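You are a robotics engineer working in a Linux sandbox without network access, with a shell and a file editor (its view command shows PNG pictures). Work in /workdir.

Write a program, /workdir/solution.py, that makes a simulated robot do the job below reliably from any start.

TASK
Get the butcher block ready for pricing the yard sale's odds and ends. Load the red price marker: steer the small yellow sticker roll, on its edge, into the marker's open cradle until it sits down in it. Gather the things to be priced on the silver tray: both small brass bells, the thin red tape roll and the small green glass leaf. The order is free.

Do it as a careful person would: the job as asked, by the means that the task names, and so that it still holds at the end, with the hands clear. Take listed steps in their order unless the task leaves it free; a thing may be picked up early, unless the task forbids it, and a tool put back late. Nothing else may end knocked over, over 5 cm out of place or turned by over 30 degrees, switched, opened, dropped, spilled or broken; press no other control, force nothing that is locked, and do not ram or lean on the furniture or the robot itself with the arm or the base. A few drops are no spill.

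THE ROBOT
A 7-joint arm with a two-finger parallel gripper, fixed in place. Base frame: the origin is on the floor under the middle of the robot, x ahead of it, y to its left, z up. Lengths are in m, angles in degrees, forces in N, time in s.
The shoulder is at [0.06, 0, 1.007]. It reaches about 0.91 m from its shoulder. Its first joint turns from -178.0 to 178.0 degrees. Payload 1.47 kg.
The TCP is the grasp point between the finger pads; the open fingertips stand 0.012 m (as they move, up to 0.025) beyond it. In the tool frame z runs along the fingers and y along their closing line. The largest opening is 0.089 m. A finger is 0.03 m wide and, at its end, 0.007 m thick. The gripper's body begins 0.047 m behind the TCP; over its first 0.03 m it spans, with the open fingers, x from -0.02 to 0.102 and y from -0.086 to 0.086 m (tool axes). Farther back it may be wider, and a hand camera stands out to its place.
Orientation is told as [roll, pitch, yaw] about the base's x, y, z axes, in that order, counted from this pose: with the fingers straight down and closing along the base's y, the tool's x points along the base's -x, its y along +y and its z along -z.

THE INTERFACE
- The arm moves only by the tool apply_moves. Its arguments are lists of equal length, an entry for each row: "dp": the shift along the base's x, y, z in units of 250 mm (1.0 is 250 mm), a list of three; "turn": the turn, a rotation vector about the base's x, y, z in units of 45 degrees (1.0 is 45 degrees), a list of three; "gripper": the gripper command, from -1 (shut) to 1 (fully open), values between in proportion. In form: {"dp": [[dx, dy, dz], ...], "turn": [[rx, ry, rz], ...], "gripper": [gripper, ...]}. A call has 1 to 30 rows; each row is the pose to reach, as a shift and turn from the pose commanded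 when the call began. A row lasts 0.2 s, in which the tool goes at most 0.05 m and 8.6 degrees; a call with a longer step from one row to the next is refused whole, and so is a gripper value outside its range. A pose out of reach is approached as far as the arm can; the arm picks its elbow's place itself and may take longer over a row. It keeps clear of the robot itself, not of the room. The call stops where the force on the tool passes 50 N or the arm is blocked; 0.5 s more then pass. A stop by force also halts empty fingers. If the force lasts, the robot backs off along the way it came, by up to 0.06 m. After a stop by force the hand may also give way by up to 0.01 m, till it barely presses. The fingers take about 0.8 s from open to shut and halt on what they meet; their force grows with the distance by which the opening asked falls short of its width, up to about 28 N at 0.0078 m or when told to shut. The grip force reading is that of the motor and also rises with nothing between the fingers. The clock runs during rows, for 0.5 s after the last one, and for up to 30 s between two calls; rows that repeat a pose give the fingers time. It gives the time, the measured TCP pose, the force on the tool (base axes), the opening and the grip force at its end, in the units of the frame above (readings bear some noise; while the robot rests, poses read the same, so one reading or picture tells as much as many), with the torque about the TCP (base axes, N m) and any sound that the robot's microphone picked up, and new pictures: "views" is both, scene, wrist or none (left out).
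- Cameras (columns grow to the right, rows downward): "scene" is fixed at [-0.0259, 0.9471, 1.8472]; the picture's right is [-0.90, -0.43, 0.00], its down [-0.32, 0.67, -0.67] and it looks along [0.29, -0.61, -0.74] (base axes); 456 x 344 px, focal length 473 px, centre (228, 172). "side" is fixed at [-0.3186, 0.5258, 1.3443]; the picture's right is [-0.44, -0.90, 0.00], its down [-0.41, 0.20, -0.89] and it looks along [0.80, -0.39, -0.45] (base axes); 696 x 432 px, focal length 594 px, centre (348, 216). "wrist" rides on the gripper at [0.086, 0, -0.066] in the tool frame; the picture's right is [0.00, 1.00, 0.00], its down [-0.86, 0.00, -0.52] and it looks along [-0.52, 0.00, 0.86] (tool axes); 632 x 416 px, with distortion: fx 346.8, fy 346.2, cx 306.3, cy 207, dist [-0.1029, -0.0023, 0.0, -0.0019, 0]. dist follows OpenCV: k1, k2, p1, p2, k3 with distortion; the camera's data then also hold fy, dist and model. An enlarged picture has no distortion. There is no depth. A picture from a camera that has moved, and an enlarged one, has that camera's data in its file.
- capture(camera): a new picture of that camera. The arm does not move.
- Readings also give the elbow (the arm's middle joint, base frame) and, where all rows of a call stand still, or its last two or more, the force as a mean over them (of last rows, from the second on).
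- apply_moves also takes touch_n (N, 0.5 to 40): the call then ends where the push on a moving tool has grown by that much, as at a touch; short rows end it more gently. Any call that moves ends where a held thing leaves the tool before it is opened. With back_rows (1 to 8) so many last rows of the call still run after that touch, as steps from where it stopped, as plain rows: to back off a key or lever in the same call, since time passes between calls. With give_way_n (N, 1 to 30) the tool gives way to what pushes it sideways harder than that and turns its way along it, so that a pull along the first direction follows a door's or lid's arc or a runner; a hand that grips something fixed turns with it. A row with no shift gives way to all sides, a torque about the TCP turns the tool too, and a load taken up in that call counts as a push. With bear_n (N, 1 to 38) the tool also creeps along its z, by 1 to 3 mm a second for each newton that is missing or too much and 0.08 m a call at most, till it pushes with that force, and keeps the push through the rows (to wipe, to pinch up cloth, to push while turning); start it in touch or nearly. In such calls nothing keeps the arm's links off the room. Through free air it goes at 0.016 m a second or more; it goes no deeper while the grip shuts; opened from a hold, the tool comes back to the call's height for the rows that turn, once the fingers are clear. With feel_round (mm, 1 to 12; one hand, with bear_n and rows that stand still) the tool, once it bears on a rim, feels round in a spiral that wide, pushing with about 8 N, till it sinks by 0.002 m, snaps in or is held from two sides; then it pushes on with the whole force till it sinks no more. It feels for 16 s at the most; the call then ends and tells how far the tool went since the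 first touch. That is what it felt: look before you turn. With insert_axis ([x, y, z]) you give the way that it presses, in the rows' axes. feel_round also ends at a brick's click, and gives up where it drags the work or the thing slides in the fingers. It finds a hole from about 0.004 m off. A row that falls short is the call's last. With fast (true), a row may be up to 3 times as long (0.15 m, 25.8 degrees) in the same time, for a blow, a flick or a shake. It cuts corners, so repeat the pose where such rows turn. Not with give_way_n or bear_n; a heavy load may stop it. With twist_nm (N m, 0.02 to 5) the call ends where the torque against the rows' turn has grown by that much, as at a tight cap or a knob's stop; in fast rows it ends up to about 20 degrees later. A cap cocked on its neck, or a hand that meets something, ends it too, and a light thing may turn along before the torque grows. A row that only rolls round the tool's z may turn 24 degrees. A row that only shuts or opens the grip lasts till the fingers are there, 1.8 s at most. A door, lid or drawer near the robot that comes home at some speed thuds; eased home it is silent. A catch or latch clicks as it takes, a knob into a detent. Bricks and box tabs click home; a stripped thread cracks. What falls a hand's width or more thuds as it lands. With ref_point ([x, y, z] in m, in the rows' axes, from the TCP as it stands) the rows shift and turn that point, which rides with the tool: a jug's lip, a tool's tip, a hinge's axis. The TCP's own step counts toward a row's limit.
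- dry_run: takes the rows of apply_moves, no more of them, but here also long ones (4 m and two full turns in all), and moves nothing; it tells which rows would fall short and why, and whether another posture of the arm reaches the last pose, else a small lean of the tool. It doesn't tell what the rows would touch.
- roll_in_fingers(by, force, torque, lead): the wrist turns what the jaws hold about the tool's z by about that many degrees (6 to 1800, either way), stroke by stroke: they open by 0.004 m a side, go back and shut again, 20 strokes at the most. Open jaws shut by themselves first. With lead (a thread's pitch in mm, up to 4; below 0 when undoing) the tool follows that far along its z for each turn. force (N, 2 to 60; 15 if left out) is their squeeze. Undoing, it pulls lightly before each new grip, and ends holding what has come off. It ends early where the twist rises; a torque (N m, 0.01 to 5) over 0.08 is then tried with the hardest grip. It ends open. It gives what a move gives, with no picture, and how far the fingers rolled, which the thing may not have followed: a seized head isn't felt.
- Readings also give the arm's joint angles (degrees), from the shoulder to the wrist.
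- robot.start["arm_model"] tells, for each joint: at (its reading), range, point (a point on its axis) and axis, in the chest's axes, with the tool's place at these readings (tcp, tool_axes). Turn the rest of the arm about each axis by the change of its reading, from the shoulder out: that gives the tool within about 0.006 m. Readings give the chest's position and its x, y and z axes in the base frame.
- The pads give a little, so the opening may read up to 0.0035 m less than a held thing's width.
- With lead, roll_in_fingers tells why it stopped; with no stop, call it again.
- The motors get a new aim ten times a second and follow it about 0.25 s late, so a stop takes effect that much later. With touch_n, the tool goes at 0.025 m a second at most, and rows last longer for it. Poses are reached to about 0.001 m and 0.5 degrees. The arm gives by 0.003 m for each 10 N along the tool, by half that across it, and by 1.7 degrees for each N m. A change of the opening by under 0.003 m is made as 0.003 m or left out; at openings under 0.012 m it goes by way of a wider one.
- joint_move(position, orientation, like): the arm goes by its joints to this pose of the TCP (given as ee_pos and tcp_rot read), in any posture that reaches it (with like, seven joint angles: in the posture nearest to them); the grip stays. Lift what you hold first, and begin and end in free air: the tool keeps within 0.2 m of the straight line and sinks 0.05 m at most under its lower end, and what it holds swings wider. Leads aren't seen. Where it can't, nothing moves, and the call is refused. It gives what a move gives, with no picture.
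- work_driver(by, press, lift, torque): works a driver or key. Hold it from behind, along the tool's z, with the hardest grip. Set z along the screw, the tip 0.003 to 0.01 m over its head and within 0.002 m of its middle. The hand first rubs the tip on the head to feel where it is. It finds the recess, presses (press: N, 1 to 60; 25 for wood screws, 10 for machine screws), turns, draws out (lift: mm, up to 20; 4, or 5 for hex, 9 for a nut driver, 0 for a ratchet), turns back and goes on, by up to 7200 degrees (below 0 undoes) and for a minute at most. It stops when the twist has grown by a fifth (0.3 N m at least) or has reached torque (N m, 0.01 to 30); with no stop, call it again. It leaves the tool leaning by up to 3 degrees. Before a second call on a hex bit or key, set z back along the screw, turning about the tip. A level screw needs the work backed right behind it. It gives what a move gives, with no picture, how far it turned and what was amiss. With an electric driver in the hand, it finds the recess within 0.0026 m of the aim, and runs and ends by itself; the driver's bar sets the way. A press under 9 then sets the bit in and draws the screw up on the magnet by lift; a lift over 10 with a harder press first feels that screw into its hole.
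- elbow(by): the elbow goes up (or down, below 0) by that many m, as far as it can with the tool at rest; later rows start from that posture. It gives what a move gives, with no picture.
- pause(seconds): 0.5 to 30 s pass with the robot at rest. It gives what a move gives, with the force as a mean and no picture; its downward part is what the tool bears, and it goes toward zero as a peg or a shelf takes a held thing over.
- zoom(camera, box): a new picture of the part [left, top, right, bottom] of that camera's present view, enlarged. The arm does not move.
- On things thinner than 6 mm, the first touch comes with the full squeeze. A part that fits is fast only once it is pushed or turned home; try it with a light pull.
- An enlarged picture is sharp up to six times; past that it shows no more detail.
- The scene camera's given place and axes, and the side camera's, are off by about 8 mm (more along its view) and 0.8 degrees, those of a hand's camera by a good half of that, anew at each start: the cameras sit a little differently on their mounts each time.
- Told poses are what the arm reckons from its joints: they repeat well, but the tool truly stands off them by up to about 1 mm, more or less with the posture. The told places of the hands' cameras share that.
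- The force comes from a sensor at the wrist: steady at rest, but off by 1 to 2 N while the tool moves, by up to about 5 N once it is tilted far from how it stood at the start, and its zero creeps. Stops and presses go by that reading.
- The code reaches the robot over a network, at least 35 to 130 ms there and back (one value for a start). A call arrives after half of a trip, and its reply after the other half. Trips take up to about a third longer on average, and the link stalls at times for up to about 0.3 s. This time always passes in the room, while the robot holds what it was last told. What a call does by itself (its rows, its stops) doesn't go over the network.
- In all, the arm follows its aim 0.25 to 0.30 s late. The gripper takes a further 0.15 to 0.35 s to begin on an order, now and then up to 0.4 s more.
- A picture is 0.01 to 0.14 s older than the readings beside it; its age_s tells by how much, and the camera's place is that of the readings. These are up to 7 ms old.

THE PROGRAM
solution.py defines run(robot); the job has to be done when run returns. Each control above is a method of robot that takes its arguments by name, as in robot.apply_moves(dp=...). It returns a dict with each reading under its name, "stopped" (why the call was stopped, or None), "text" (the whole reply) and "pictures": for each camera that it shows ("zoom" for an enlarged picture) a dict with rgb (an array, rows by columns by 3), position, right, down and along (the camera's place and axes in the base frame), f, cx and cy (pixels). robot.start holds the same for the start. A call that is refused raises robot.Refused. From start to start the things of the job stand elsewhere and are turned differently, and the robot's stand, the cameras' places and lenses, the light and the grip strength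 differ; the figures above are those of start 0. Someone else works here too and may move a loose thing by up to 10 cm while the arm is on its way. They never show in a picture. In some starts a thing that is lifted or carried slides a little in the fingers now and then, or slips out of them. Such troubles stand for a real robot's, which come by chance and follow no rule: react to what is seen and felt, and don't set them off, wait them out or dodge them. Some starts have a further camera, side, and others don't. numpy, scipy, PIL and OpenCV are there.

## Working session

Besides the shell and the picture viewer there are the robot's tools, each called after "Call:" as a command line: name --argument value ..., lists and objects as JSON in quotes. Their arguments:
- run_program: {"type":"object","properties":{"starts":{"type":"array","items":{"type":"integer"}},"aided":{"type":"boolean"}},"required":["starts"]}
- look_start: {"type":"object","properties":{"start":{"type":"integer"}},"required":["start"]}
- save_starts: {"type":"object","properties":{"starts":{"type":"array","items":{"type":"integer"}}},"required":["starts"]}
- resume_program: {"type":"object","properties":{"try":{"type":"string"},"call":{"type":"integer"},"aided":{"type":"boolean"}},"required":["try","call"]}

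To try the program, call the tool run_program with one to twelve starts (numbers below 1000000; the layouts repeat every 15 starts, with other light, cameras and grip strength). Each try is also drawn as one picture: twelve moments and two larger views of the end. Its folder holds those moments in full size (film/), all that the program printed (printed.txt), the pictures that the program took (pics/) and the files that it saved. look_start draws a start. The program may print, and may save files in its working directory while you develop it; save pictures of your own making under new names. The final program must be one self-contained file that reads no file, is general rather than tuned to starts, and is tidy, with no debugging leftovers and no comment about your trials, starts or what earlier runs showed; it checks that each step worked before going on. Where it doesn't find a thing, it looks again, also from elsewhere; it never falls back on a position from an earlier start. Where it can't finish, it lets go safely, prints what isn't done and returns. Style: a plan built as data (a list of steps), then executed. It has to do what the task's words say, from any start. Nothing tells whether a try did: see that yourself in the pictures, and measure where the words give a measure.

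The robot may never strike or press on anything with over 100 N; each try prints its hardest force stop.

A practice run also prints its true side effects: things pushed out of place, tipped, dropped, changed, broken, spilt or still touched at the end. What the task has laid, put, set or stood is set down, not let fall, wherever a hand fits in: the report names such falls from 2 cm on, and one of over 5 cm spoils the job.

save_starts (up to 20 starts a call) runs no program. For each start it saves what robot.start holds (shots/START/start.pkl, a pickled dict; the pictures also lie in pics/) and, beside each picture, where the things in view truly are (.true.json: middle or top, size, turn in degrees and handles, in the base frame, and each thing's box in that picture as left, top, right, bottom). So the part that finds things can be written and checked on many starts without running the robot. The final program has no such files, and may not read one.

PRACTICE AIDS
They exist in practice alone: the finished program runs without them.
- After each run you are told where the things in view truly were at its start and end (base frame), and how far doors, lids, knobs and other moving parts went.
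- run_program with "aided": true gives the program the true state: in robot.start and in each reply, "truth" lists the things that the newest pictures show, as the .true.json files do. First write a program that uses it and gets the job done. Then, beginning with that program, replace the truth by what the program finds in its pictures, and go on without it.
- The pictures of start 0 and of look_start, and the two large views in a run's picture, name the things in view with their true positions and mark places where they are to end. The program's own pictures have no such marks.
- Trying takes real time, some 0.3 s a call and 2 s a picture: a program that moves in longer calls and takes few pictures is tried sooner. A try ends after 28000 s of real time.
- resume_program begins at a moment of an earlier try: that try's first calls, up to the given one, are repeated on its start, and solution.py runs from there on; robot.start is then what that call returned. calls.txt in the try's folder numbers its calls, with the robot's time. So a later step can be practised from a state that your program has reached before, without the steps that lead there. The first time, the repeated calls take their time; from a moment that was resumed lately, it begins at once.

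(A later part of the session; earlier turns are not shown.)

View /workdir/runs/005_start0/film.png

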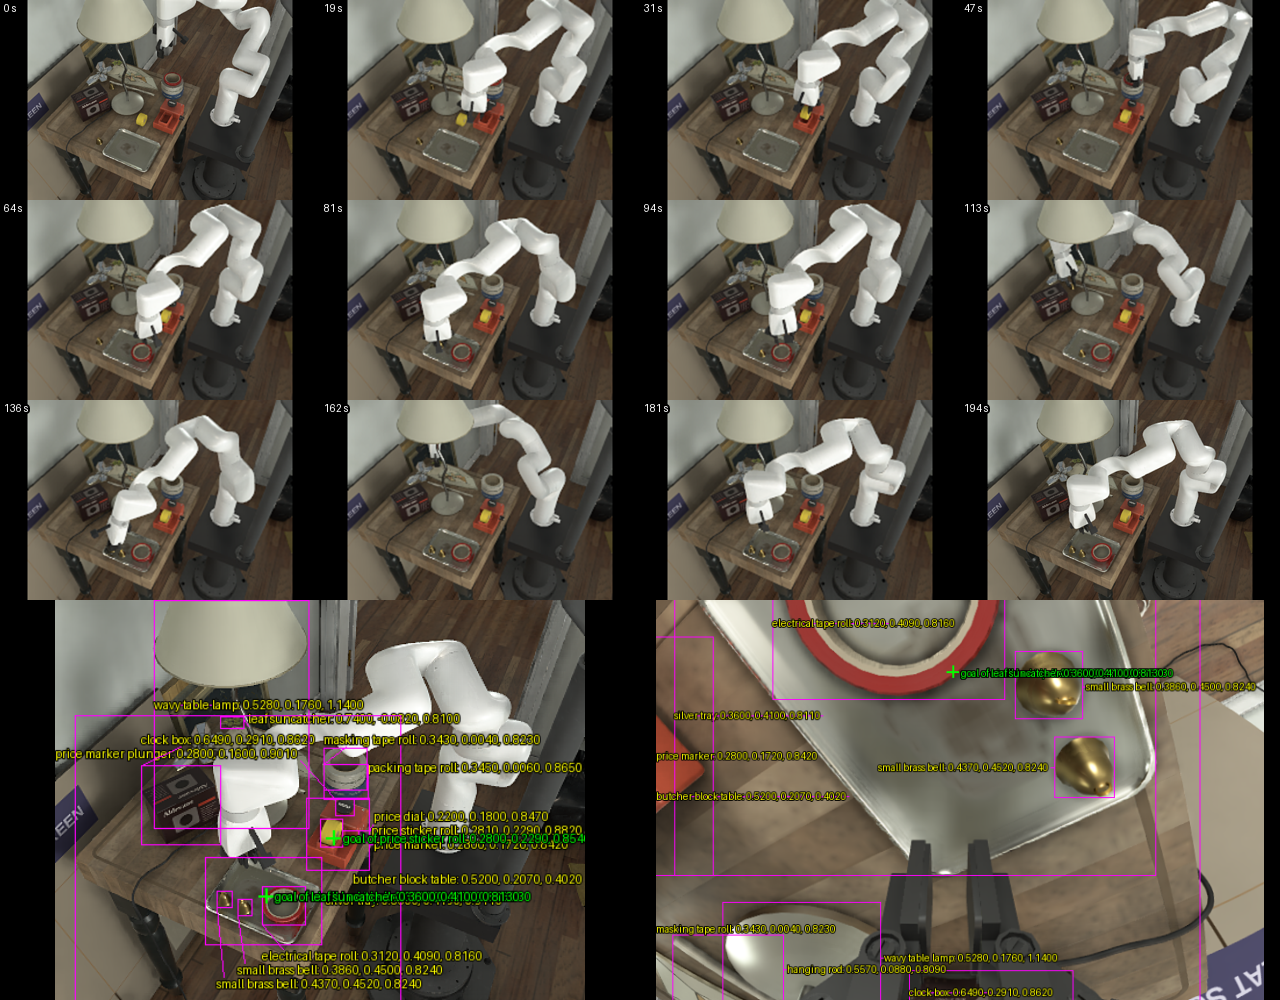

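```bash
cd /workdir; cat > mont.py <<'E'
import sys,cv2,glob,numpy as np
run=glob.glob(f'runs/{sys.argv[1]}_*')[0]; cols=int(sys.argv[2]); W=int(sys.argv[3]); H=W*416//632
ims=[]
for n in sys.argv[4:]:
    f=sorted(glob.glob(f'{run}/pics/{n}*.png'))[-1]; im=cv2.imread(f); k=min(W/im.shape[1],H/im.shape[0]); im=cv2.resize(im,None,fx=k,fy=k,interpolation=cv2.INTER_AREA)
    o=np.zeros((H,W,3),np.uint8); o[:im.shape[0],:im.shape[1]]=im[:H,:W]; cv2.putText(o,n,(4,18),0,0.6,(0,255,255),2); ims.append(o)
while len(ims)%cols: ims.append(np.zeros_like(ims[0]))
cv2.imwrite('v/a.png',np.vstack([np.hstack(ims[j:j+cols]) for j in range(0,len(ims),cols)]))
E
python3 mont.py 005 3 560 001 020 032 037 038 042 159 160 163 166 169 117
```

```text
(no output)
```

View /workdir/v/a.png

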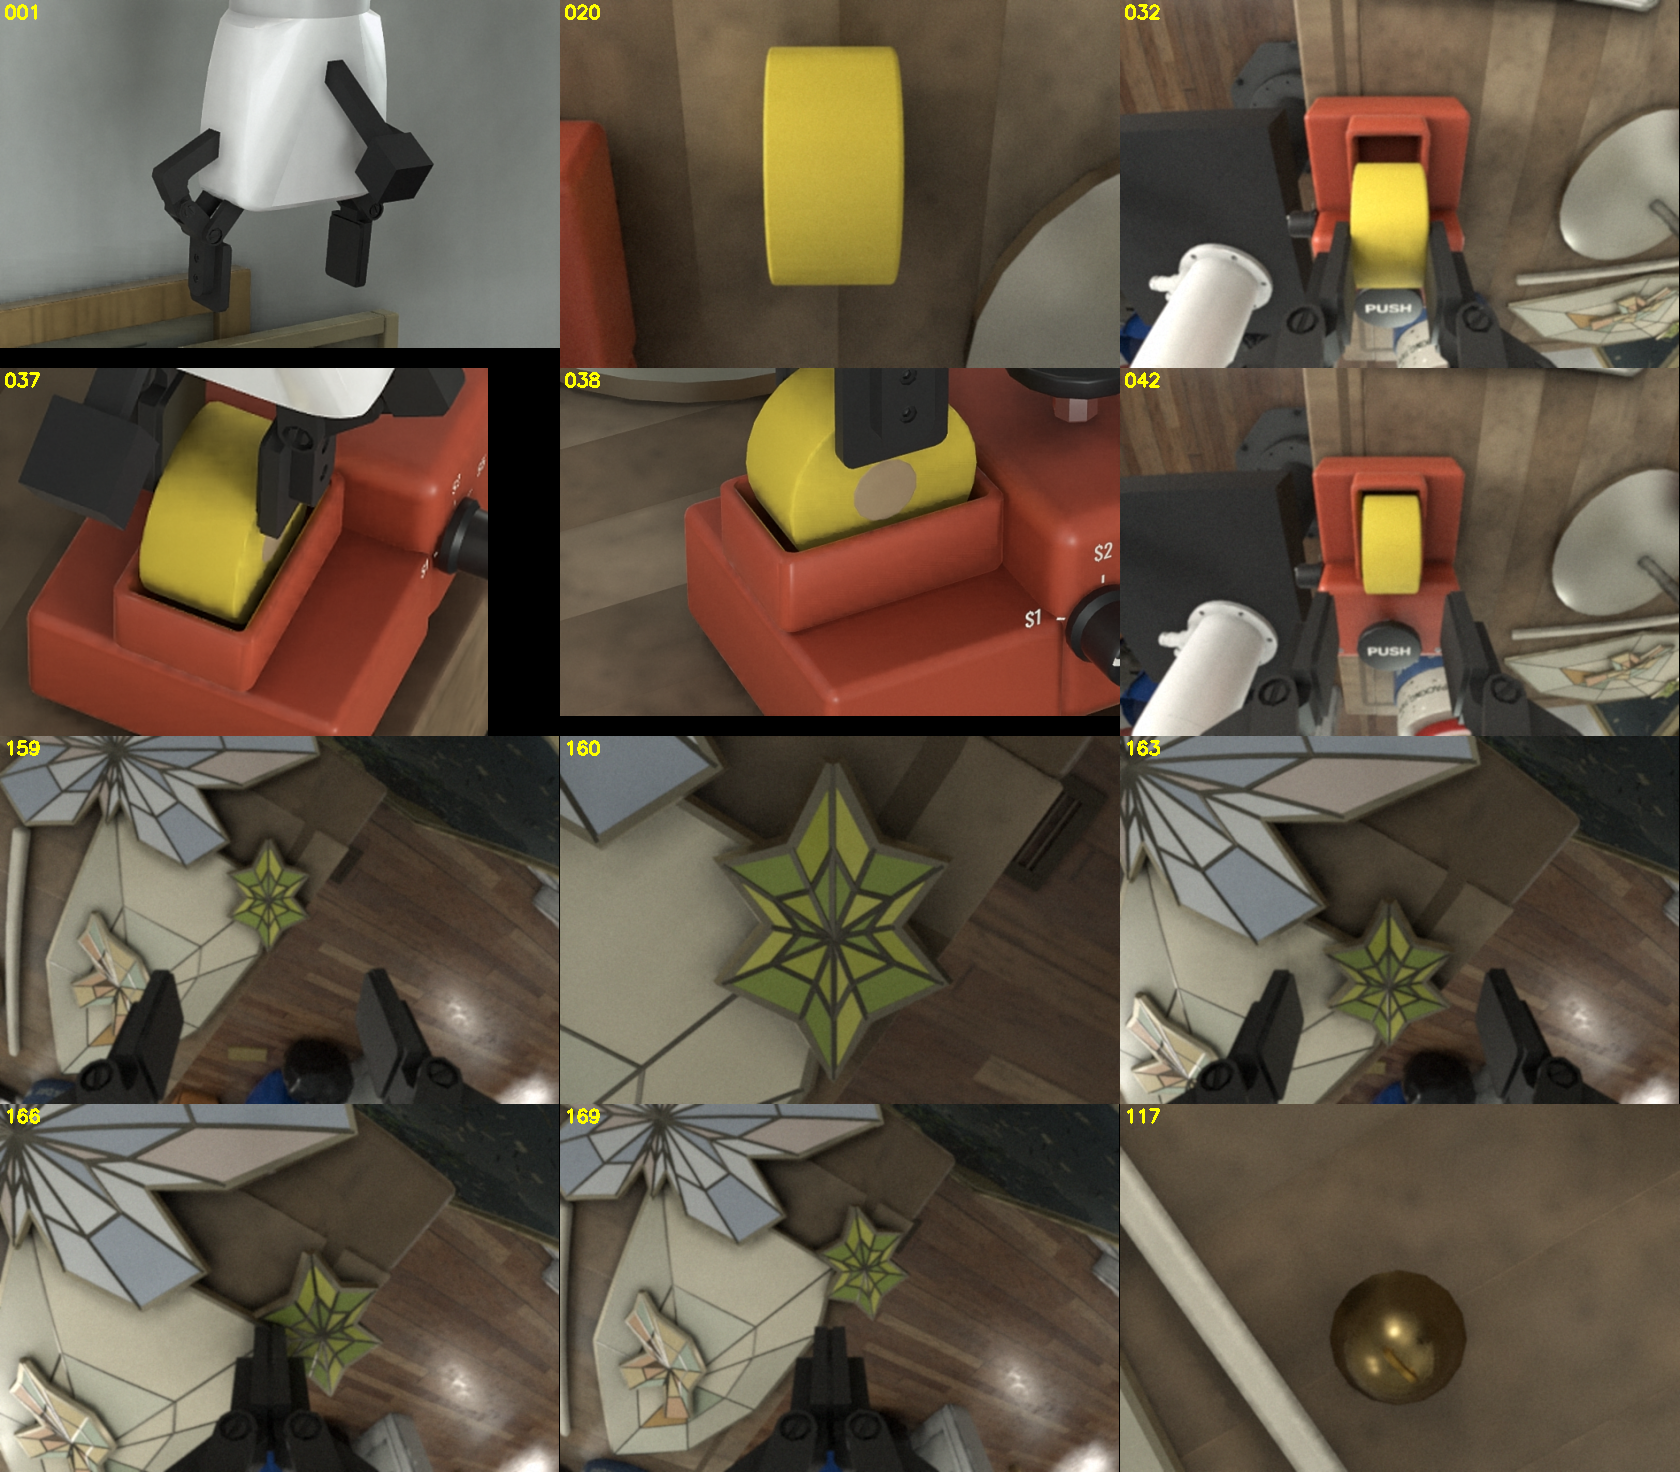

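```bash
cd /workdir && ls -la . src runs runs/* | head -100 && cat src/00_head.py
```

```text
.:
total 29692
drwxr-xr-x  8 agent agent     4096 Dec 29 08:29 .
drwxr-xr-x 22 root  root      4096 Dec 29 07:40 ..
-rw-r--r--  1 agent agent      464 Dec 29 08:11 cam0.pkl
-rw-r--r--  1 agent agent      542 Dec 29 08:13 caps.py
-rw-r--r--  1 agent agent     2280 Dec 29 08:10 carve.py
-rw-r--r--  1 agent agent     4787 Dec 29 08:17 dev1.py
-rw-r--r--  1 agent agent     1351 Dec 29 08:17 dev_common.py
-rw-r--r--  1 agent agent      968 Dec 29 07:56 kin.py
-rw-r--r--  1 agent agent     1239 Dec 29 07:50 lib0.py
-rw-r--r--  1 agent agent      611 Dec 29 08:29 mont.py
drwxr-xr-x  2 agent agent     4096 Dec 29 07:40 pics
drwxr-xr-x  6 agent agent     4096 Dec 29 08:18 runs
drwxr-xr-x 17 agent agent     4096 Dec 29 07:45 shots
-rw-r--r--  1 agent agent     1374 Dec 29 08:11 showvox.py
-rw-r--r--  1 agent agent    21605 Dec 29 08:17 solution.py
drwxr-xr-x  2 agent agent     4096 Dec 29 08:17 src
drwxr-xr-x  3 agent agent     4096 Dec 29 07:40 start0
-rw-r--r--  1 agent agent     1870 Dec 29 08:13 t1.py
-rw-r--r--  1 agent agent     2367 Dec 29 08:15 t2.py
-rw-r--r--  1 agent agent     1437 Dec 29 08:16 t3.py
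drwxr-xr-x  2 agent agent     4096 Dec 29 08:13 v
-rw-r--r--  1 agent agent 30290511 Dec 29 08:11 vox.pkl

runs:
total 24
drwxr-xr-x 6 agent agent 4096 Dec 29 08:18 .
drwxr-xr-x 8 agent agent 4096 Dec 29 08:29 ..
drwxr-xr-x 4 agent agent 4096 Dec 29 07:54 002_start0
drwxr-xr-x 4 agent agent 4096 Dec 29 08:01 003_start0
drwxr-xr-x 4 agent agent 4096 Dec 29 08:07 004_start0
drwxr-xr-x 4 agent agent 4096 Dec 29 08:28 005_start0

runs/002_start0:
total 13408
drwxr-xr-x 4 agent agent     4096 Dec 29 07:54 .
drwxr-xr-x 6 agent agent     4096 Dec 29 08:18 ..
-rw-r--r-- 1 agent agent      351 Jan  1  1970 calls.txt
drwxr-xr-x 2 agent agent     4096 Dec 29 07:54 film
-rw-r--r-- 1 agent agent  1510834 Jan  1  1970 film.png
-rw-r--r-- 1 agent agent 12182275 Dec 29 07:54 log.pkl
drwxr-xr-x 2 agent agent     4096 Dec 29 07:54 pics
-rw-r--r-- 1 agent agent     7748 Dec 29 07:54 printed.txt
-rw-r--r-- 1 agent agent     2517 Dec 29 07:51 solution.py

runs/003_start0:
total 35008
drwxr-xr-x 4 agent agent     4096 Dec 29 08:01 .
drwxr-xr-x 6 agent agent     4096 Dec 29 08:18 ..
-rw-r--r-- 1 agent agent     1407 Jan  1  1970 calls.txt
drwxr-xr-x 2 agent agent     4096 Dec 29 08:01 film
-rw-r--r-- 1 agent agent  1444625 Jan  1  1970 film.png
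-rw-r--r-- 1 agent agent 34359100 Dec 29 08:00 log.pkl
drwxr-xr-x 2 agent agent     4096 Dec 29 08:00 pics
-rw-r--r-- 1 agent agent     8751 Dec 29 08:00 printed.txt
-rw-r--r-- 1 agent agent     5838 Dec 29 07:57 solution.py

runs/004_start0:
total 18472
drwxr-xr-x 4 agent agent     4096 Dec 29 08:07 .
drwxr-xr-x 6 agent agent     4096 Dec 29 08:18 ..
-rw-r--r-- 1 agent agent     1428 Jan  1  1970 calls.txt
drwxr-xr-x 2 agent agent     4096 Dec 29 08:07 film
-rw-r--r-- 1 agent agent  1410307 Jan  1  1970 film.png
-rw-r--r-- 1 agent agent 17460794 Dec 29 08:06 log.pkl
drwxr-xr-x 2 agent agent     4096 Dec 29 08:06 pics
-rw-r--r-- 1 agent agent    10071 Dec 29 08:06 printed.txt
-rw-r--r-- 1 agent agent     5970 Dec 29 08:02 solution.py

runs/005_start0:
total 50128
drwxr-xr-x 4 agent agent     4096 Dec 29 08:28 .
drwxr-xr-x 6 agent agent     4096 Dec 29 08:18 ..
-rw-r--r-- 1 agent agent     3388 Jan  1  1970 calls.txt
drwxr-xr-x 2 agent agent     4096 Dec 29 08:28 film
-rw-r--r-- 1 agent agent  1514448 Jan  1  1970 film.png
-rw-r--r-- 1 agent agent 49749418 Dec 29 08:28 log.pkl
drwxr-xr-x 2 agent agent     4096 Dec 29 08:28 pics
-rw-r--r-- 1 agent agent    18509 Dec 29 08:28 printed.txt
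-rw-r--r-- 1 agent agent    21605 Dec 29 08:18 solution.py

src:
total 28
drwxr-xr-x 2 agent agent  4096 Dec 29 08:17 .
drwxr-xr-x 8 agent agent  4096 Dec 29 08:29 ..
-rw-r--r-- 1 agent agent  1783 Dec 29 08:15 00_head.py
-rw-r--r-- 1 agent agent 11817 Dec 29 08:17 10_arm.py
-rw-r--r-- 1 agent agent  1867 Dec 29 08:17 20_drive.py
"""Get the butcher block ready for pricing.

The sticker roll goes into the price marker's cradle; both bells, the red tape roll and the
glass leaf go on the tray. Things are found by fitting their shapes to the pictures, and every
move is checked against a model of the whole arm, since the wrist cannot feel a link's contact.
Lengths are in m and angles in degrees.
"""
import cv2
import numpy as np
from scipy import ndimage, optimize
from scipy.sparse import csgraph
from scipy.spatial.transform import Rotation

TABLE = 0.805
UP = np.array([0.0, 0.0, 1.0])
HAND_DOWN = np.diag([-1.0, 1.0, -1.0])


class Trouble(Exception):
    """A step did not work out; the message says what was seen or felt."""


def turn(axis, degrees):
    return Rotation.from_rotvec(np.asarray(axis, float) * degrees, degrees=True).as_matrix()


def heading(degrees):
    return np.array([np.cos(np.radians(degrees)), np.sin(np.radians(degrees)), 0.0])


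def bearing(vector):
    return np.degrees(np.arctan2(vector[1], vector[0]))


def wrap(degrees, period=360.0):
    return (degrees + period / 2) % period - period / 2


def frame(position, axes=np.eye(3)):
    pose = np.eye(4)
    pose[:3, :3], pose[:3, 3] = axes, position
    return pose


def hand_pose(position, yaw, lean=0.0):
    """Fingers down, the camera looking towards yaw; a lean swings the fingers that way."""
    return frame(position, turn(UP, yaw) @ turn((0, 1, 0), -lean) @ HAND_DOWN)


def shifted(pose, shift):
    return frame(pose[:3, 3] + shift, pose[:3, :3])


def placed(pose, points):
    return np.asarray(points, float) @ pose[:3, :3].T + pose[:3, 3]


def ring(radius, z, count=24):
    a = np.linspace(0, 2 * np.pi, count, endpoint=False)
    return np.c_[radius * np.cos(a), radius * np.sin(a), np.full(count, z)]
```

```bash
cd /workdir && cat src/10_arm.py src/20_drive.py dev_common.py dev1.py
```

```text
# ---------------------------------------------------------------- the arm's shape and reach

SHOULDER = np.array([0.06, 0.0, 1.007])
LINKS = ((0, 0, 0), (-90, 0, 0), (90, 0, 0.293), (90, 0.0525, 0), (90, 0.0775, 0.3425),
         (90, 0, 0), (-90, 0.076, 0.097), (0, 0, 0.1498))
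LOWEST_JOINTS = np.array([-160.0, -100, -115, 36, -120, -20, -163])
HIGHEST_JOINTS = np.array([160.0, 100, 115, 152, 120, 135, 163])
JOINT_COST = np.array([1.0, 1.0, 0.8, 0.8, 0.4, 0.4, 0.2])
FULL_OPENING = 0.0888
TOOL = 7
CAPSULES = (
    (1, (0, 0, -0.01), (0, 0, 0.085), 0.052),
    (1, (0, -0.108, 0.09), (0, -0.108, 0), 0.052),
    (2, (0, 0, -0.15), (0, 0, -0.06), 0.048),
    (2, (0.022, 0.012, -0.032), (0.05, 0.027, 0), 0.048),
    (2, (0.0525, -0.005, 0), (0.0525, -0.07, 0), 0.048),
    (3, (0.026, -0.028, 0.068), (0.0775, -0.085, 0.068), 0.048),
    (3, (0.0775, -0.085, 0.034), (0.0775, -0.085, 0), 0.048),
    (3, (0.0775, -0.115, 0), (0.0775, -0.19, 0), 0.048),
    (4, (0, 0.012, -0.125), (0, 0.048, -0.07), 0.046),
    (4, (0, 0.049, -0.045), (0, 0.05, 0), 0.044),
    (4, (0, 0.008, -0.09), (0, 0.02, -0.045), 0.04),
    (5, (0, 0, 0.02), (0.076, -0.003, 0), 0.044),
    (5, (0.076, 0.025, 0), (0.076, 0.1, 0), 0.044),
    (TOOL, (0, -0.018, -0.125), (0, -0.018, -0.08), 0.038),
    (TOOL, (0, 0.018, -0.125), (0, 0.018, -0.08), 0.038),
    (TOOL, (-0.012, -0.036, -0.063), (-0.012, 0.036, -0.063), 0.02),
    (TOOL, (0.012, -0.036, -0.063), (0.012, 0.036, -0.063), 0.02),
    (TOOL, (-0.045, 0, -0.088), (-0.045, 0, -0.11), 0.026),
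    (TOOL, (0.05, 0, -0.11), (0.068, 0, -0.095), 0.016),
    (TOOL, (0.087, -0.005, -0.073), (0.087, 0.005, -0.073), 0.026),
)


def link_frames(joints):
    """Frames of the seven links and of the TCP, for each row of joint angles."""
    joints = np.atleast_2d(joints)
    angles = np.radians(np.c_[joints, np.zeros(len(joints))])
    angles[:, 3] = np.pi - angles[:, 3]
    frames = np.empty((len(joints), 8, 4, 4))
    pose = frame(SHOULDER)
    for i, (twist, a, d) in enumerate(LINKS):
        ct, st = np.cos(np.radians(twist)), np.sin(np.radians(twist))
        c, s = np.cos(angles[:, i]), np.sin(angles[:, i])
        step = np.tile([[0, 0, 0, a], [0, 0, -st, -st * d], [0, 0, ct, ct * d], [0, 0, 0, 1]],
                       (len(joints), 1, 1))
        step[:, :3, 0] = np.c_[c, s * ct, s * st]
        step[:, :3, 1] = np.c_[-s, c * ct, c * st]
        pose = frames[:, i] = pose @ step
    return frames


def tool_pose(joints):
    return link_frames(joints)[0, TOOL]


def solve(joints, goals, rounds=25):
    """Least joint motion to the goal poses, as the arm itself tracks; also which got there."""
    joints = np.array(joints, float, ndmin=2)
    for _ in range(rounds):
        frames = link_frames(joints)
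        tool = frames[:, TOOL]
        twist = Rotation.from_matrix(goals[..., :3, :3] @ tool[:, :3, :3].transpose(0, 2, 1))
        miss = np.c_[goals[..., :3, 3] - tool[:, :3, 3], twist.as_rotvec()]
        if np.abs(miss).max() < 1e-4:
            break
        axes = frames[:, :7, :3, 2] * np.array([1, 1, 1, -1, 1, 1, 1])[:, None]
        levers = tool[:, None, :3, 3] - frames[:, :7, :3, 3]
        rates = np.concatenate([np.cross(axes, levers), axes], axis=2)
        normal = rates.transpose(0, 2, 1) @ rates + 1e-5 * np.eye(6)
        step = np.degrees((rates @ np.linalg.solve(normal, miss[:, :, None]))[:, :, 0])
        joints += step / np.maximum(1, np.abs(step).max(axis=1, keepdims=True) / 20)
    return joints, np.abs(miss).max(axis=1) < 1e-3


def in_range(joints, slack=0.0):
    return ((joints > LOWEST_JOINTS - slack) & (joints < HIGHEST_JOINTS + slack)).all(axis=-1)


def postures(goals, swivels):
    """Joint angles for each goal pose, the elbow swung aside by about its swivel."""
    goals = np.asarray(goals)
    aside = bearing((goals[:, :3, 3] - 0.2 * goals[:, :3, 2] - SHOULDER).T)
    seeds = np.tile([0.0, 0, 0, 100, 0, 75, 0], (len(goals), 1))
    seeds[:, 0], seeds[:, 2] = aside + swivels, -swivels
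    seeds[:, 1] = -0.5 * np.abs(swivels)
    level = link_frames(seeds)[:, TOOL, :3, :3].transpose(0, 2, 1) @ goals[:, :3, :3]
    seeds[:, 6] = bearing(level[:, :2, 0].T)
    joints, reached = solve(seeds, goals)
    joints = wrap(joints)
    return joints, reached & in_range(joints)


def part_way(start, end, share):
    """The poses that share of the straight way from start to end."""
    spin = Rotation.from_matrix(end[..., :3, :3] @ np.swapaxes(start[..., :3, :3], -1, -2))
    poses = start + share * (end - start)
    poses[..., :3, :3] = Rotation.from_rotvec(share * spin.as_rotvec()).as_matrix() @ start[..., :3, :3]
    return poses


def tip_depth(opening):
    """How far the fingertips stand beyond the TCP: they swing on links 55 mm long."""
    return np.sqrt(0.055 ** 2 - (opening / 2 - 0.0089) ** 2) - 0.030


def arm_balls(opening, load=()):
    """The arm as rows of (link, x, y, z, radius), with balls for what it holds."""
    rows = []
    for link, start, end, radius in CAPSULES:
        count = 2 + int(np.linalg.norm(np.subtract(end, start)) / (0.8 * radius))
        rows += [(link, *point, radius) for point in np.linspace(start, end, count)]
    tip = tip_depth(opening)
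    for side in (-1, 1):
        for out, back, radius in ((0.024, 0.074, 0.019), (0.018, 0.054, 0.018), (0.007, 0.036, 0.016)):
            rows.append((TOOL, 0, side * (opening / 2 + out), tip - back, radius))
        rows += [(TOOL, x, side * (opening / 2 + 0.004), tip - back, 0.007)
                 for x in (-0.009, 0.009) for back in (0.007, 0.02)]
    return np.array(rows + [(TOOL, *ball) for ball in load])


class Cone:
    """An upright solid of revolution with a straight side."""

    def __init__(self, middle, foot, top, radius, top_radius=None):
        self.middle, self.foot, self.top, self.radius = middle[:2], foot, top, radius
        self.flare = 0.0 if top_radius is None else top_radius - radius

    def distance(self, points):
        out = np.hypot(points[..., 0] - self.middle[0], points[..., 1] - self.middle[1]) - self.radius
        up, height = points[..., 2] - self.foot, self.top - self.foot
        t = np.clip((out * self.flare + up * height) / (self.flare ** 2 + height ** 2), 0, 1)
        side = np.hypot(out - t * self.flare, up - t * height)
        ends = np.maximum(-up, up - height)
        within = out < self.flare * np.clip(up / height, 0, 1)
        return np.where(within, np.maximum(ends, -side), side)


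class Block:
    """An upright box."""

    def __init__(self, middle, yaw, length, width, foot, top):
        self.middle = np.array([middle[0], middle[1], (foot + top) / 2])
        self.axes, self.half = turn(UP, yaw), np.array([length, width, top - foot]) / 2

    def distance(self, points):
        out = np.abs((points - self.middle) @ self.axes) - self.half
        return np.linalg.norm(np.maximum(out, 0), axis=-1) + np.minimum(out.max(axis=-1), 0)


STAND = (Cone((-0.095, 0.17), 0.7, 2.0, 0.045), Cone(SHOULDER, 0.7, 1.05, 0.065))


class Space:
    """Where the arm is free: its gap to the solids, to a level below and to itself."""

    def __init__(self, solids, level, balls):
        self.solids, self.level = solids, level
        self.links, self.balls = balls[:, 0].astype(int), balls[:, 1:]
        self.allowance = np.where(self.links == TOOL, 0.0, 0.012)

    def gaps(self, joints):
        frames = link_frames(joints)[:, self.links]
        points = (frames[..., :3, :3] @ self.balls[:, :3, None])[..., 0] + frames[..., :3, 3]
        radii = self.balls[:, 3]
        gap = points[..., 2] - self.level
        for solid in self.solids:
            gap = np.minimum(gap, solid.distance(points))
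        gap = (gap - radii - self.allowance).min(axis=1)
        near, far = self.links <= 2, (self.links >= 5) & (radii > 0.017)
        own = [STAND[0].distance(points) - radii,
               STAND[1].distance(points[:, far]) - radii[far],
               (np.linalg.norm(points[:, near, None] - points[:, None, far], axis=-1)
                - radii[near, None] - radii[far]).min(axis=1)]
        return np.min([gap] + [part.min(axis=1) - 0.01 for part in own], axis=0)

    def hop_gap(self, start, end):
        count = 2 + int(np.linalg.norm((end - start) * JOINT_COST) / 2.0)
        return self.gaps(np.linspace(start, end, count)).min()

    def glide_gaps(self, joints, ends):
        """Least gap, and last joint angles, of straight tool moves from each row of joints."""
        joints = np.atleast_2d(joints)
        starts = link_frames(joints)[:, TOOL]
        count = 1 + int(np.abs((ends - starts)[:, :3] * [0.12, 0.12, 0.12, 1]).max() / 0.025)
        gap = np.full(len(joints), np.inf)
        for i in range(count):
            joints, reached = solve(joints, part_way(starts, ends, (i + 1) / count), 5)
            gap = np.where(reached & in_range(joints, 9), np.minimum(gap, self.gaps(joints)), -1)
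        return gap, joints


def tightness(gap):
    return np.clip(1 - gap / 0.05, 0, None) ** 2


def find_path(space, start, goal, rng):
    """Joint waypoints from start to goal that keep well clear, by a lazily checked road map."""
    ends = np.array([start, goal])
    least = min(0.02, space.gaps(ends).min() - 0.003)
    if space.hop_gap(start, goal) > min(0.04, space.gaps(ends).min() - 0.003):
        return [goal]
    for count in (400, 1200):
        nodes = np.vstack([ends, road_samples(space, ends, count, rng)])
        gaps = space.gaps(nodes)
        lengths = np.linalg.norm((nodes[:, None] - nodes) * JOINT_COST, axis=2)
        linked = lengths <= np.sort(lengths, axis=1)[:, [min(16, len(nodes) - 1)]]
        costs = (lengths + 2) * (1 + 6 * tightness(np.minimum.outer(gaps, gaps))) * (linked | linked.T)
        checked = {}
        while True:
            before = csgraph.dijkstra(costs, indices=1, return_predecessors=True)[1]
            if before[0] < 0:
                break
            way = [0]
            while way[-1] != 1:
                way.append(before[way[-1]])
            fresh = [edge for edge in zip(way, way[1:]) if edge not in checked]
            if not fresh:
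                return straightened(space, nodes[way], [checked[e] for e in zip(way, way[1:])])
            for i, j in fresh:
                gap = checked[i, j] = checked[j, i] = space.hop_gap(nodes[i], nodes[j])
                costs[i, j] = costs[j, i] = (lengths[i, j] + 2) * (1 + 6 * tightness(gap)) * (gap > least)
    return None


def road_samples(space, ends, count, rng):
    """Free postures with the fingers down: about both ends, and drawn in between them."""
    t = rng.choice([0.0, 1.0, -1.0], count, p=[0.2, 0.2, 0.6])
    spread = np.where(t < 0, 1.0, 0.5)[:, None]
    t = np.where(t < 0, rng.random(count), t)[:, None]
    seeds = ends[0] + t * (ends[1] - ends[0]) + rng.normal(size=(count, 7)) * spread * [14, 0, 14, 0, 0, 0, 35]
    goals = link_frames(seeds)[:, TOOL]
    for goal, wide in zip(goals, spread[:, 0]):
        out = goal[:2, 3] - SHOULDER[:2]
        reach = max(0.2, np.linalg.norm(out) - wide * rng.uniform(-0.04, 0.4 * wide))
        position = np.r_[SHOULDER[:2] + reach * out / np.linalg.norm(out),
                         goal[2, 3] + wide * rng.uniform(-0.06, 0.1)]
        goal[:] = hand_pose(position, bearing(-goal[:2, 0]), rng.normal() * 6)
    joints, reached = solve(seeds, goals)
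    joints = joints[reached & in_range(joints)]
    return joints[space.gaps(joints) > 0.015]


def straightened(space, way, gaps):
    """The same way with the corners cut that can be cut without getting any tighter."""
    kept, i = [], 0
    while i < len(way) - 1:
        i = next(j for j in range(len(way) - 1, i, -1)
                 if j == i + 1 or space.hop_gap(way[i], way[j]) > min(0.045, *gaps[i:j]) - 0.002)
        kept.append(way[i])
    return kept


# ---------------------------------------------------------------- driving the arm

class Arm:
    """The robot's controls, with the newest readings."""

    def __init__(self, robot):
        self.robot, self.command = robot, 1.0
        self.note(robot.start)

    def note(self, reply):
        self.reply = reply
        self.joints = np.array(reply["joint angles"])
        self.opening, self.force = reply["opening"], np.array(reply["force"])
        axes = Rotation.from_euler("xyz", reply["tcp_rot"], degrees=True).as_matrix()
        self.pose = frame(reply["ee_pos"], axes @ HAND_DOWN)
        return reply["stopped"]

    def glide(self, end, step=0.03, **options):
        """Move the tool in a straight line; returns why it was stopped, if it was."""
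        shift = end[:3, 3] - self.pose[:3, 3]
        spin = Rotation.from_matrix(end[:3, :3] @ self.pose[:3, :3].T).as_rotvec(degrees=True)
        count = int(np.clip(np.ceil(max(np.linalg.norm(shift) / step, np.linalg.norm(spin) / 6)), 1, 30))
        shares = np.arange(1, count + 1)[:, None] / count
        return self.note(self.robot.apply_moves(
            dp=(shares * shift / 0.25).tolist(), turn=(shares * spin / 45).tolist(),
            gripper=[self.command] * count, **options))

    def grip(self, opening):
        self.command = float(np.clip(2 * opening / FULL_OPENING - 1, -1, 1))
        return self.note(self.robot.apply_moves(dp=[[0, 0, 0]] * 2, turn=[[0, 0, 0]] * 2,
                                                gripper=[self.command] * 2))

    def hop(self, joints):
        pose = tool_pose(joints)
        angles = Rotation.from_matrix(pose[:3, :3] @ HAND_DOWN).as_euler("xyz", degrees=True)
        return self.note(self.robot.joint_move(position=pose[:3, 3].tolist(),
                                               orientation=angles.tolist(), like=joints.tolist()))


import pickle,time
np.set_printoptions(precision=4,suppress=True,linewidth=200)
class Spy:
    def __init__(s,robot):
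        s._r=robot; s.start=robot.start; s.Refused=robot.Refused; s.log=[('start',{},robot.start)]; s.t=time.time()
    def __getattr__(s,n):
        f=getattr(s._r,n)
        def g(**k):
            try: r=f(**k)
            except s.Refused as e:
                print('   REFUSED',n,e,k); s.log.append(('refused',k,{})); raise
            s.log.append((n,k,r))
            if 'ee_pos' in r:
                x=''
                if n=='joint_move': x='dev %.1f'%np.linalg.norm(np.array(r['joint angles'])-k['like'])
                extra=[l for l in r['text'].split('\n') if l.split(':')[0] not in ('t','ee_pos','tcp_rot','force','ft_torque','opening','grasp_force','joint angles','elbow','chest position','chest axes','truth') and not l.startswith('joints allow')]
                print('   #%d %s t%.1f'%(len(s.log)-1,n[:5],r['t']),r['ee_pos'],r['tcp_rot'],'F',r['force'],'w',r['opening'],r['grasp_force'],[round(a) for a in r['joint angles']],x,r['stopped'] or '',' | '.join(extra)[:200])
            return r
        return g
    def save(s):
        import copy
        out=[]
        for n,k,r in s.log:
            out.append((n,k,r))
        pickle.dump(out,open('log.pkl','wb')); print('real time %.0f'%(time.time()-s.t))
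def run(robot):
    spy=Spy(robot)
    try: work(spy)
    finally: spy.save()
def work(robot):
    arm=Arm(robot); rng=np.random.default_rng(0)
    T={}
    for t in robot.start['truth']:
        T.setdefault(t['name'],[]).append((np.array(t.get('centre',t.get('top'))),t.get('yaw')))
    p,y=T['wavy table lamp'][0]; R=turn(UP,y)
    b=p+R@[0.121,0.115,0]; m=T['price marker plunger'][0][0]
    stack=Cone(T['electrical tape roll'][0][0],0.805,0.901,0.06)
    S=[Cone(p,0.805,1.3,0.028),Cone(p,1.262,1.48,0.152,0.06),Cone(p,0.805,0.825,0.085),Block(b,y+62,0.15,0.085,0.805,0.92),
      Block(m+R@[0,-0.012,0],y,0.1,0.1,0.805,0.88),Cone(m,0.805,0.906,0.024)]
    S2=S+[stack,Block(m+R@[0,0.06,0],y,0.1,0.1,0.805,0.855),Cone(T['price sticker roll'][0][0],0.805,0.863,0.035)]
    def travel(q,load=()):
        sp=Space(S2,0.84,arm_balls(arm.opening,load)); path=find_path(sp,arm.joints,q,rng)
        for w in path:
            a=arm.joints.copy(); n=1+int(np.linalg.norm((w-a)*JOINT_COST)/40)
            for k in range(n): arm.hop(a+(w-a)*(k+1)/n)
    def reach(G,back=0.08,load=(),extra=0):
        G=np.repeat(np.array(G),5,0); sw=np.tile([-60,-30,0,30,60.],len(G)//5); extra=np.repeat(np.broadcast_to(extra,len(G)//5),5)
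        H=G.copy(); H[:,:3,3]-=back*H[:,:3,2]
        J,ok=postures(H,sw); J,G,H,extra=J[ok],G[ok],H[ok],extra[ok]
        g=np.minimum(Space(S2,0.82,arm_balls(arm.opening,load)).gaps(J),Space(S,0.7,arm_balls(arm.opening,load)).glide_gaps(J,G)[0])
        k=np.argmin(np.linalg.norm((J-arm.joints)*JOINT_COST,axis=1)+400*tightness(g)+extra); print('reach gap',g[k],J[k])
        travel(J[k],load); arm.glide(H[k]); return G[k],H[k]
    def pics(p=None):
        c=robot.capture(camera='wrist')['pictures']['wrist']
        robot.zoom(camera='wrist',box=[306-110,180-72,306+110,180+72])
    def zoom_at(cam,p,size):
        c=robot.start['pictures'][cam]; d=np.array(p)-c['position']; z=d@c['along']; u=c['cx']+c['f']*(d@c['right'])/z; v=c['cy']+c['f']*(d@c['down'])/z; h=size*c['f']/z
        try: robot.zoom(camera=cam,box=[int(max(0,u-1.4*h)),int(max(0,v-h)),int(u+1.4*h),int(v+h)])
        except robot.Refused: pass
    def both(p,size=0.05): zoom_at('scene',p,size); zoom_at('side',p,size)
    zoom_at('side',arm.pose[:3,3]+[0,0,0.06],0.1)
    arm.glide(shifted(arm.pose,[-0.08,-0.03,0]))
    for w in [0.075,0.06,0.045,0.03,0.015,0.0,0.06]: arm.grip(w); print(w,arm.command,arm.opening)
    tray,ty=T['silver tray'][0]; TR=frame([tray[0],tray[1],0],turn(UP,ty))
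    def place(slot,held,leans,load):
        G=[frame(placed(TR,slot),turn(UP,a))@held for a in range(0,360,20)]
        G,H=reach(G,0.07,load); pics()
        arm.glide(shifted(G,[0,0,0.012]),touch_n=3); print('down',arm.glide(shifted(G,[0,0,-0.006]),step=0.0015,touch_n=2), 'dz',arm.pose[2,3]-G[2,3])
        arm.grip(arm.opening+0.014); arm.glide(H); pics()
    # roll
    p,y=T['price sticker roll'][0]; arm.grip(0.05)
    G,H=reach([hand_pose([p[0],p[1],0.848+tip_depth(0.03)],y+s,0) for s in (-90,90)]); pics()
    arm.glide(G,touch_n=3); arm.grip(0); both(p); arm.glide(H); pics()
    c,cy=T['price marker cradle'][0]
    G,H=reach([hand_pose([c[0],c[1],0.848+0.025+tip_depth(0.03)],cy+s,0) for s in (-90,90)],0.05); pics(); both(c)
    arm.glide(shifted(G,[0,0,-0.03]),step=0.003,touch_n=3); both(c); arm.grip(0.045); arm.glide(shifted(H,[0,0,0.02])); pics(); both(c)
    # tape
    p,y=T['electrical tape roll'][0]; arm.grip(0.035)
    G,H=reach([hand_pose(np.r_[p[:2],0.892+tip_depth(0.02)]+0.038*heading(a+s),a,0) for a in range(0,360,20) for s in (-90,90)]); pics()
    arm.glide(G,touch_n=3); arm.grip(0); both(p); held=np.linalg.inv(frame([p[0],p[1],0.889]))@arm.pose; arm.glide(shifted(G,[0,0,0.05])); pics()
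    place([-0.048,0,0.807],held,0,[(*(np.linalg.inv(held)[:3,3]),0.03)])
    # bells
    for (p,y),slot,lean in zip(T['small brass bell'],[[0.025,0.04,0.807],[0.075,0.04,0.807]],[0,-20]):
        arm.grip(0.05)
        off=tip_depth(0.03)
        G=[]
        for a in range(0,360,15):
            g=hand_pose([0,0,0],a,lean); low=placed(g,[np.sign(lean)*0.015,0,off]); mid=placed(g,[np.sign(lean)*0.006,0,off]); G.append(shifted(g,np.r_[p[:2]-mid[:2],0.8065-low[2]]))
        G,H=reach(G,0.07); pics()
        arm.glide(G,touch_n=3); arm.grip(0); both(p); held=np.linalg.inv(frame([p[0],p[1],0.805]))@arm.pose; arm.glide(H); pics()
        place(slot,held,0,[(0,0,0.01,0.02)])
    # leaf
    p,y=T['leaf suncatcher'][0]; arm.grip(0.075)
    G,H=reach([hand_pose([p[0],p[1],0.811+tip_depth(0.045)],y+s,0) for s in (0,180)]); pics()
    arm.glide(G,touch_n=3); pics(); arm.grip(0); pics(); held=np.linalg.inv(frame([p[0],p[1],0.81]))@arm.pose; arm.glide(H); pics()
    place([0.052,-0.03,0.807],held,0,[(0,0,0.01,0.02)])
    robot.capture(camera='scene'); both(tray,0.1)
```

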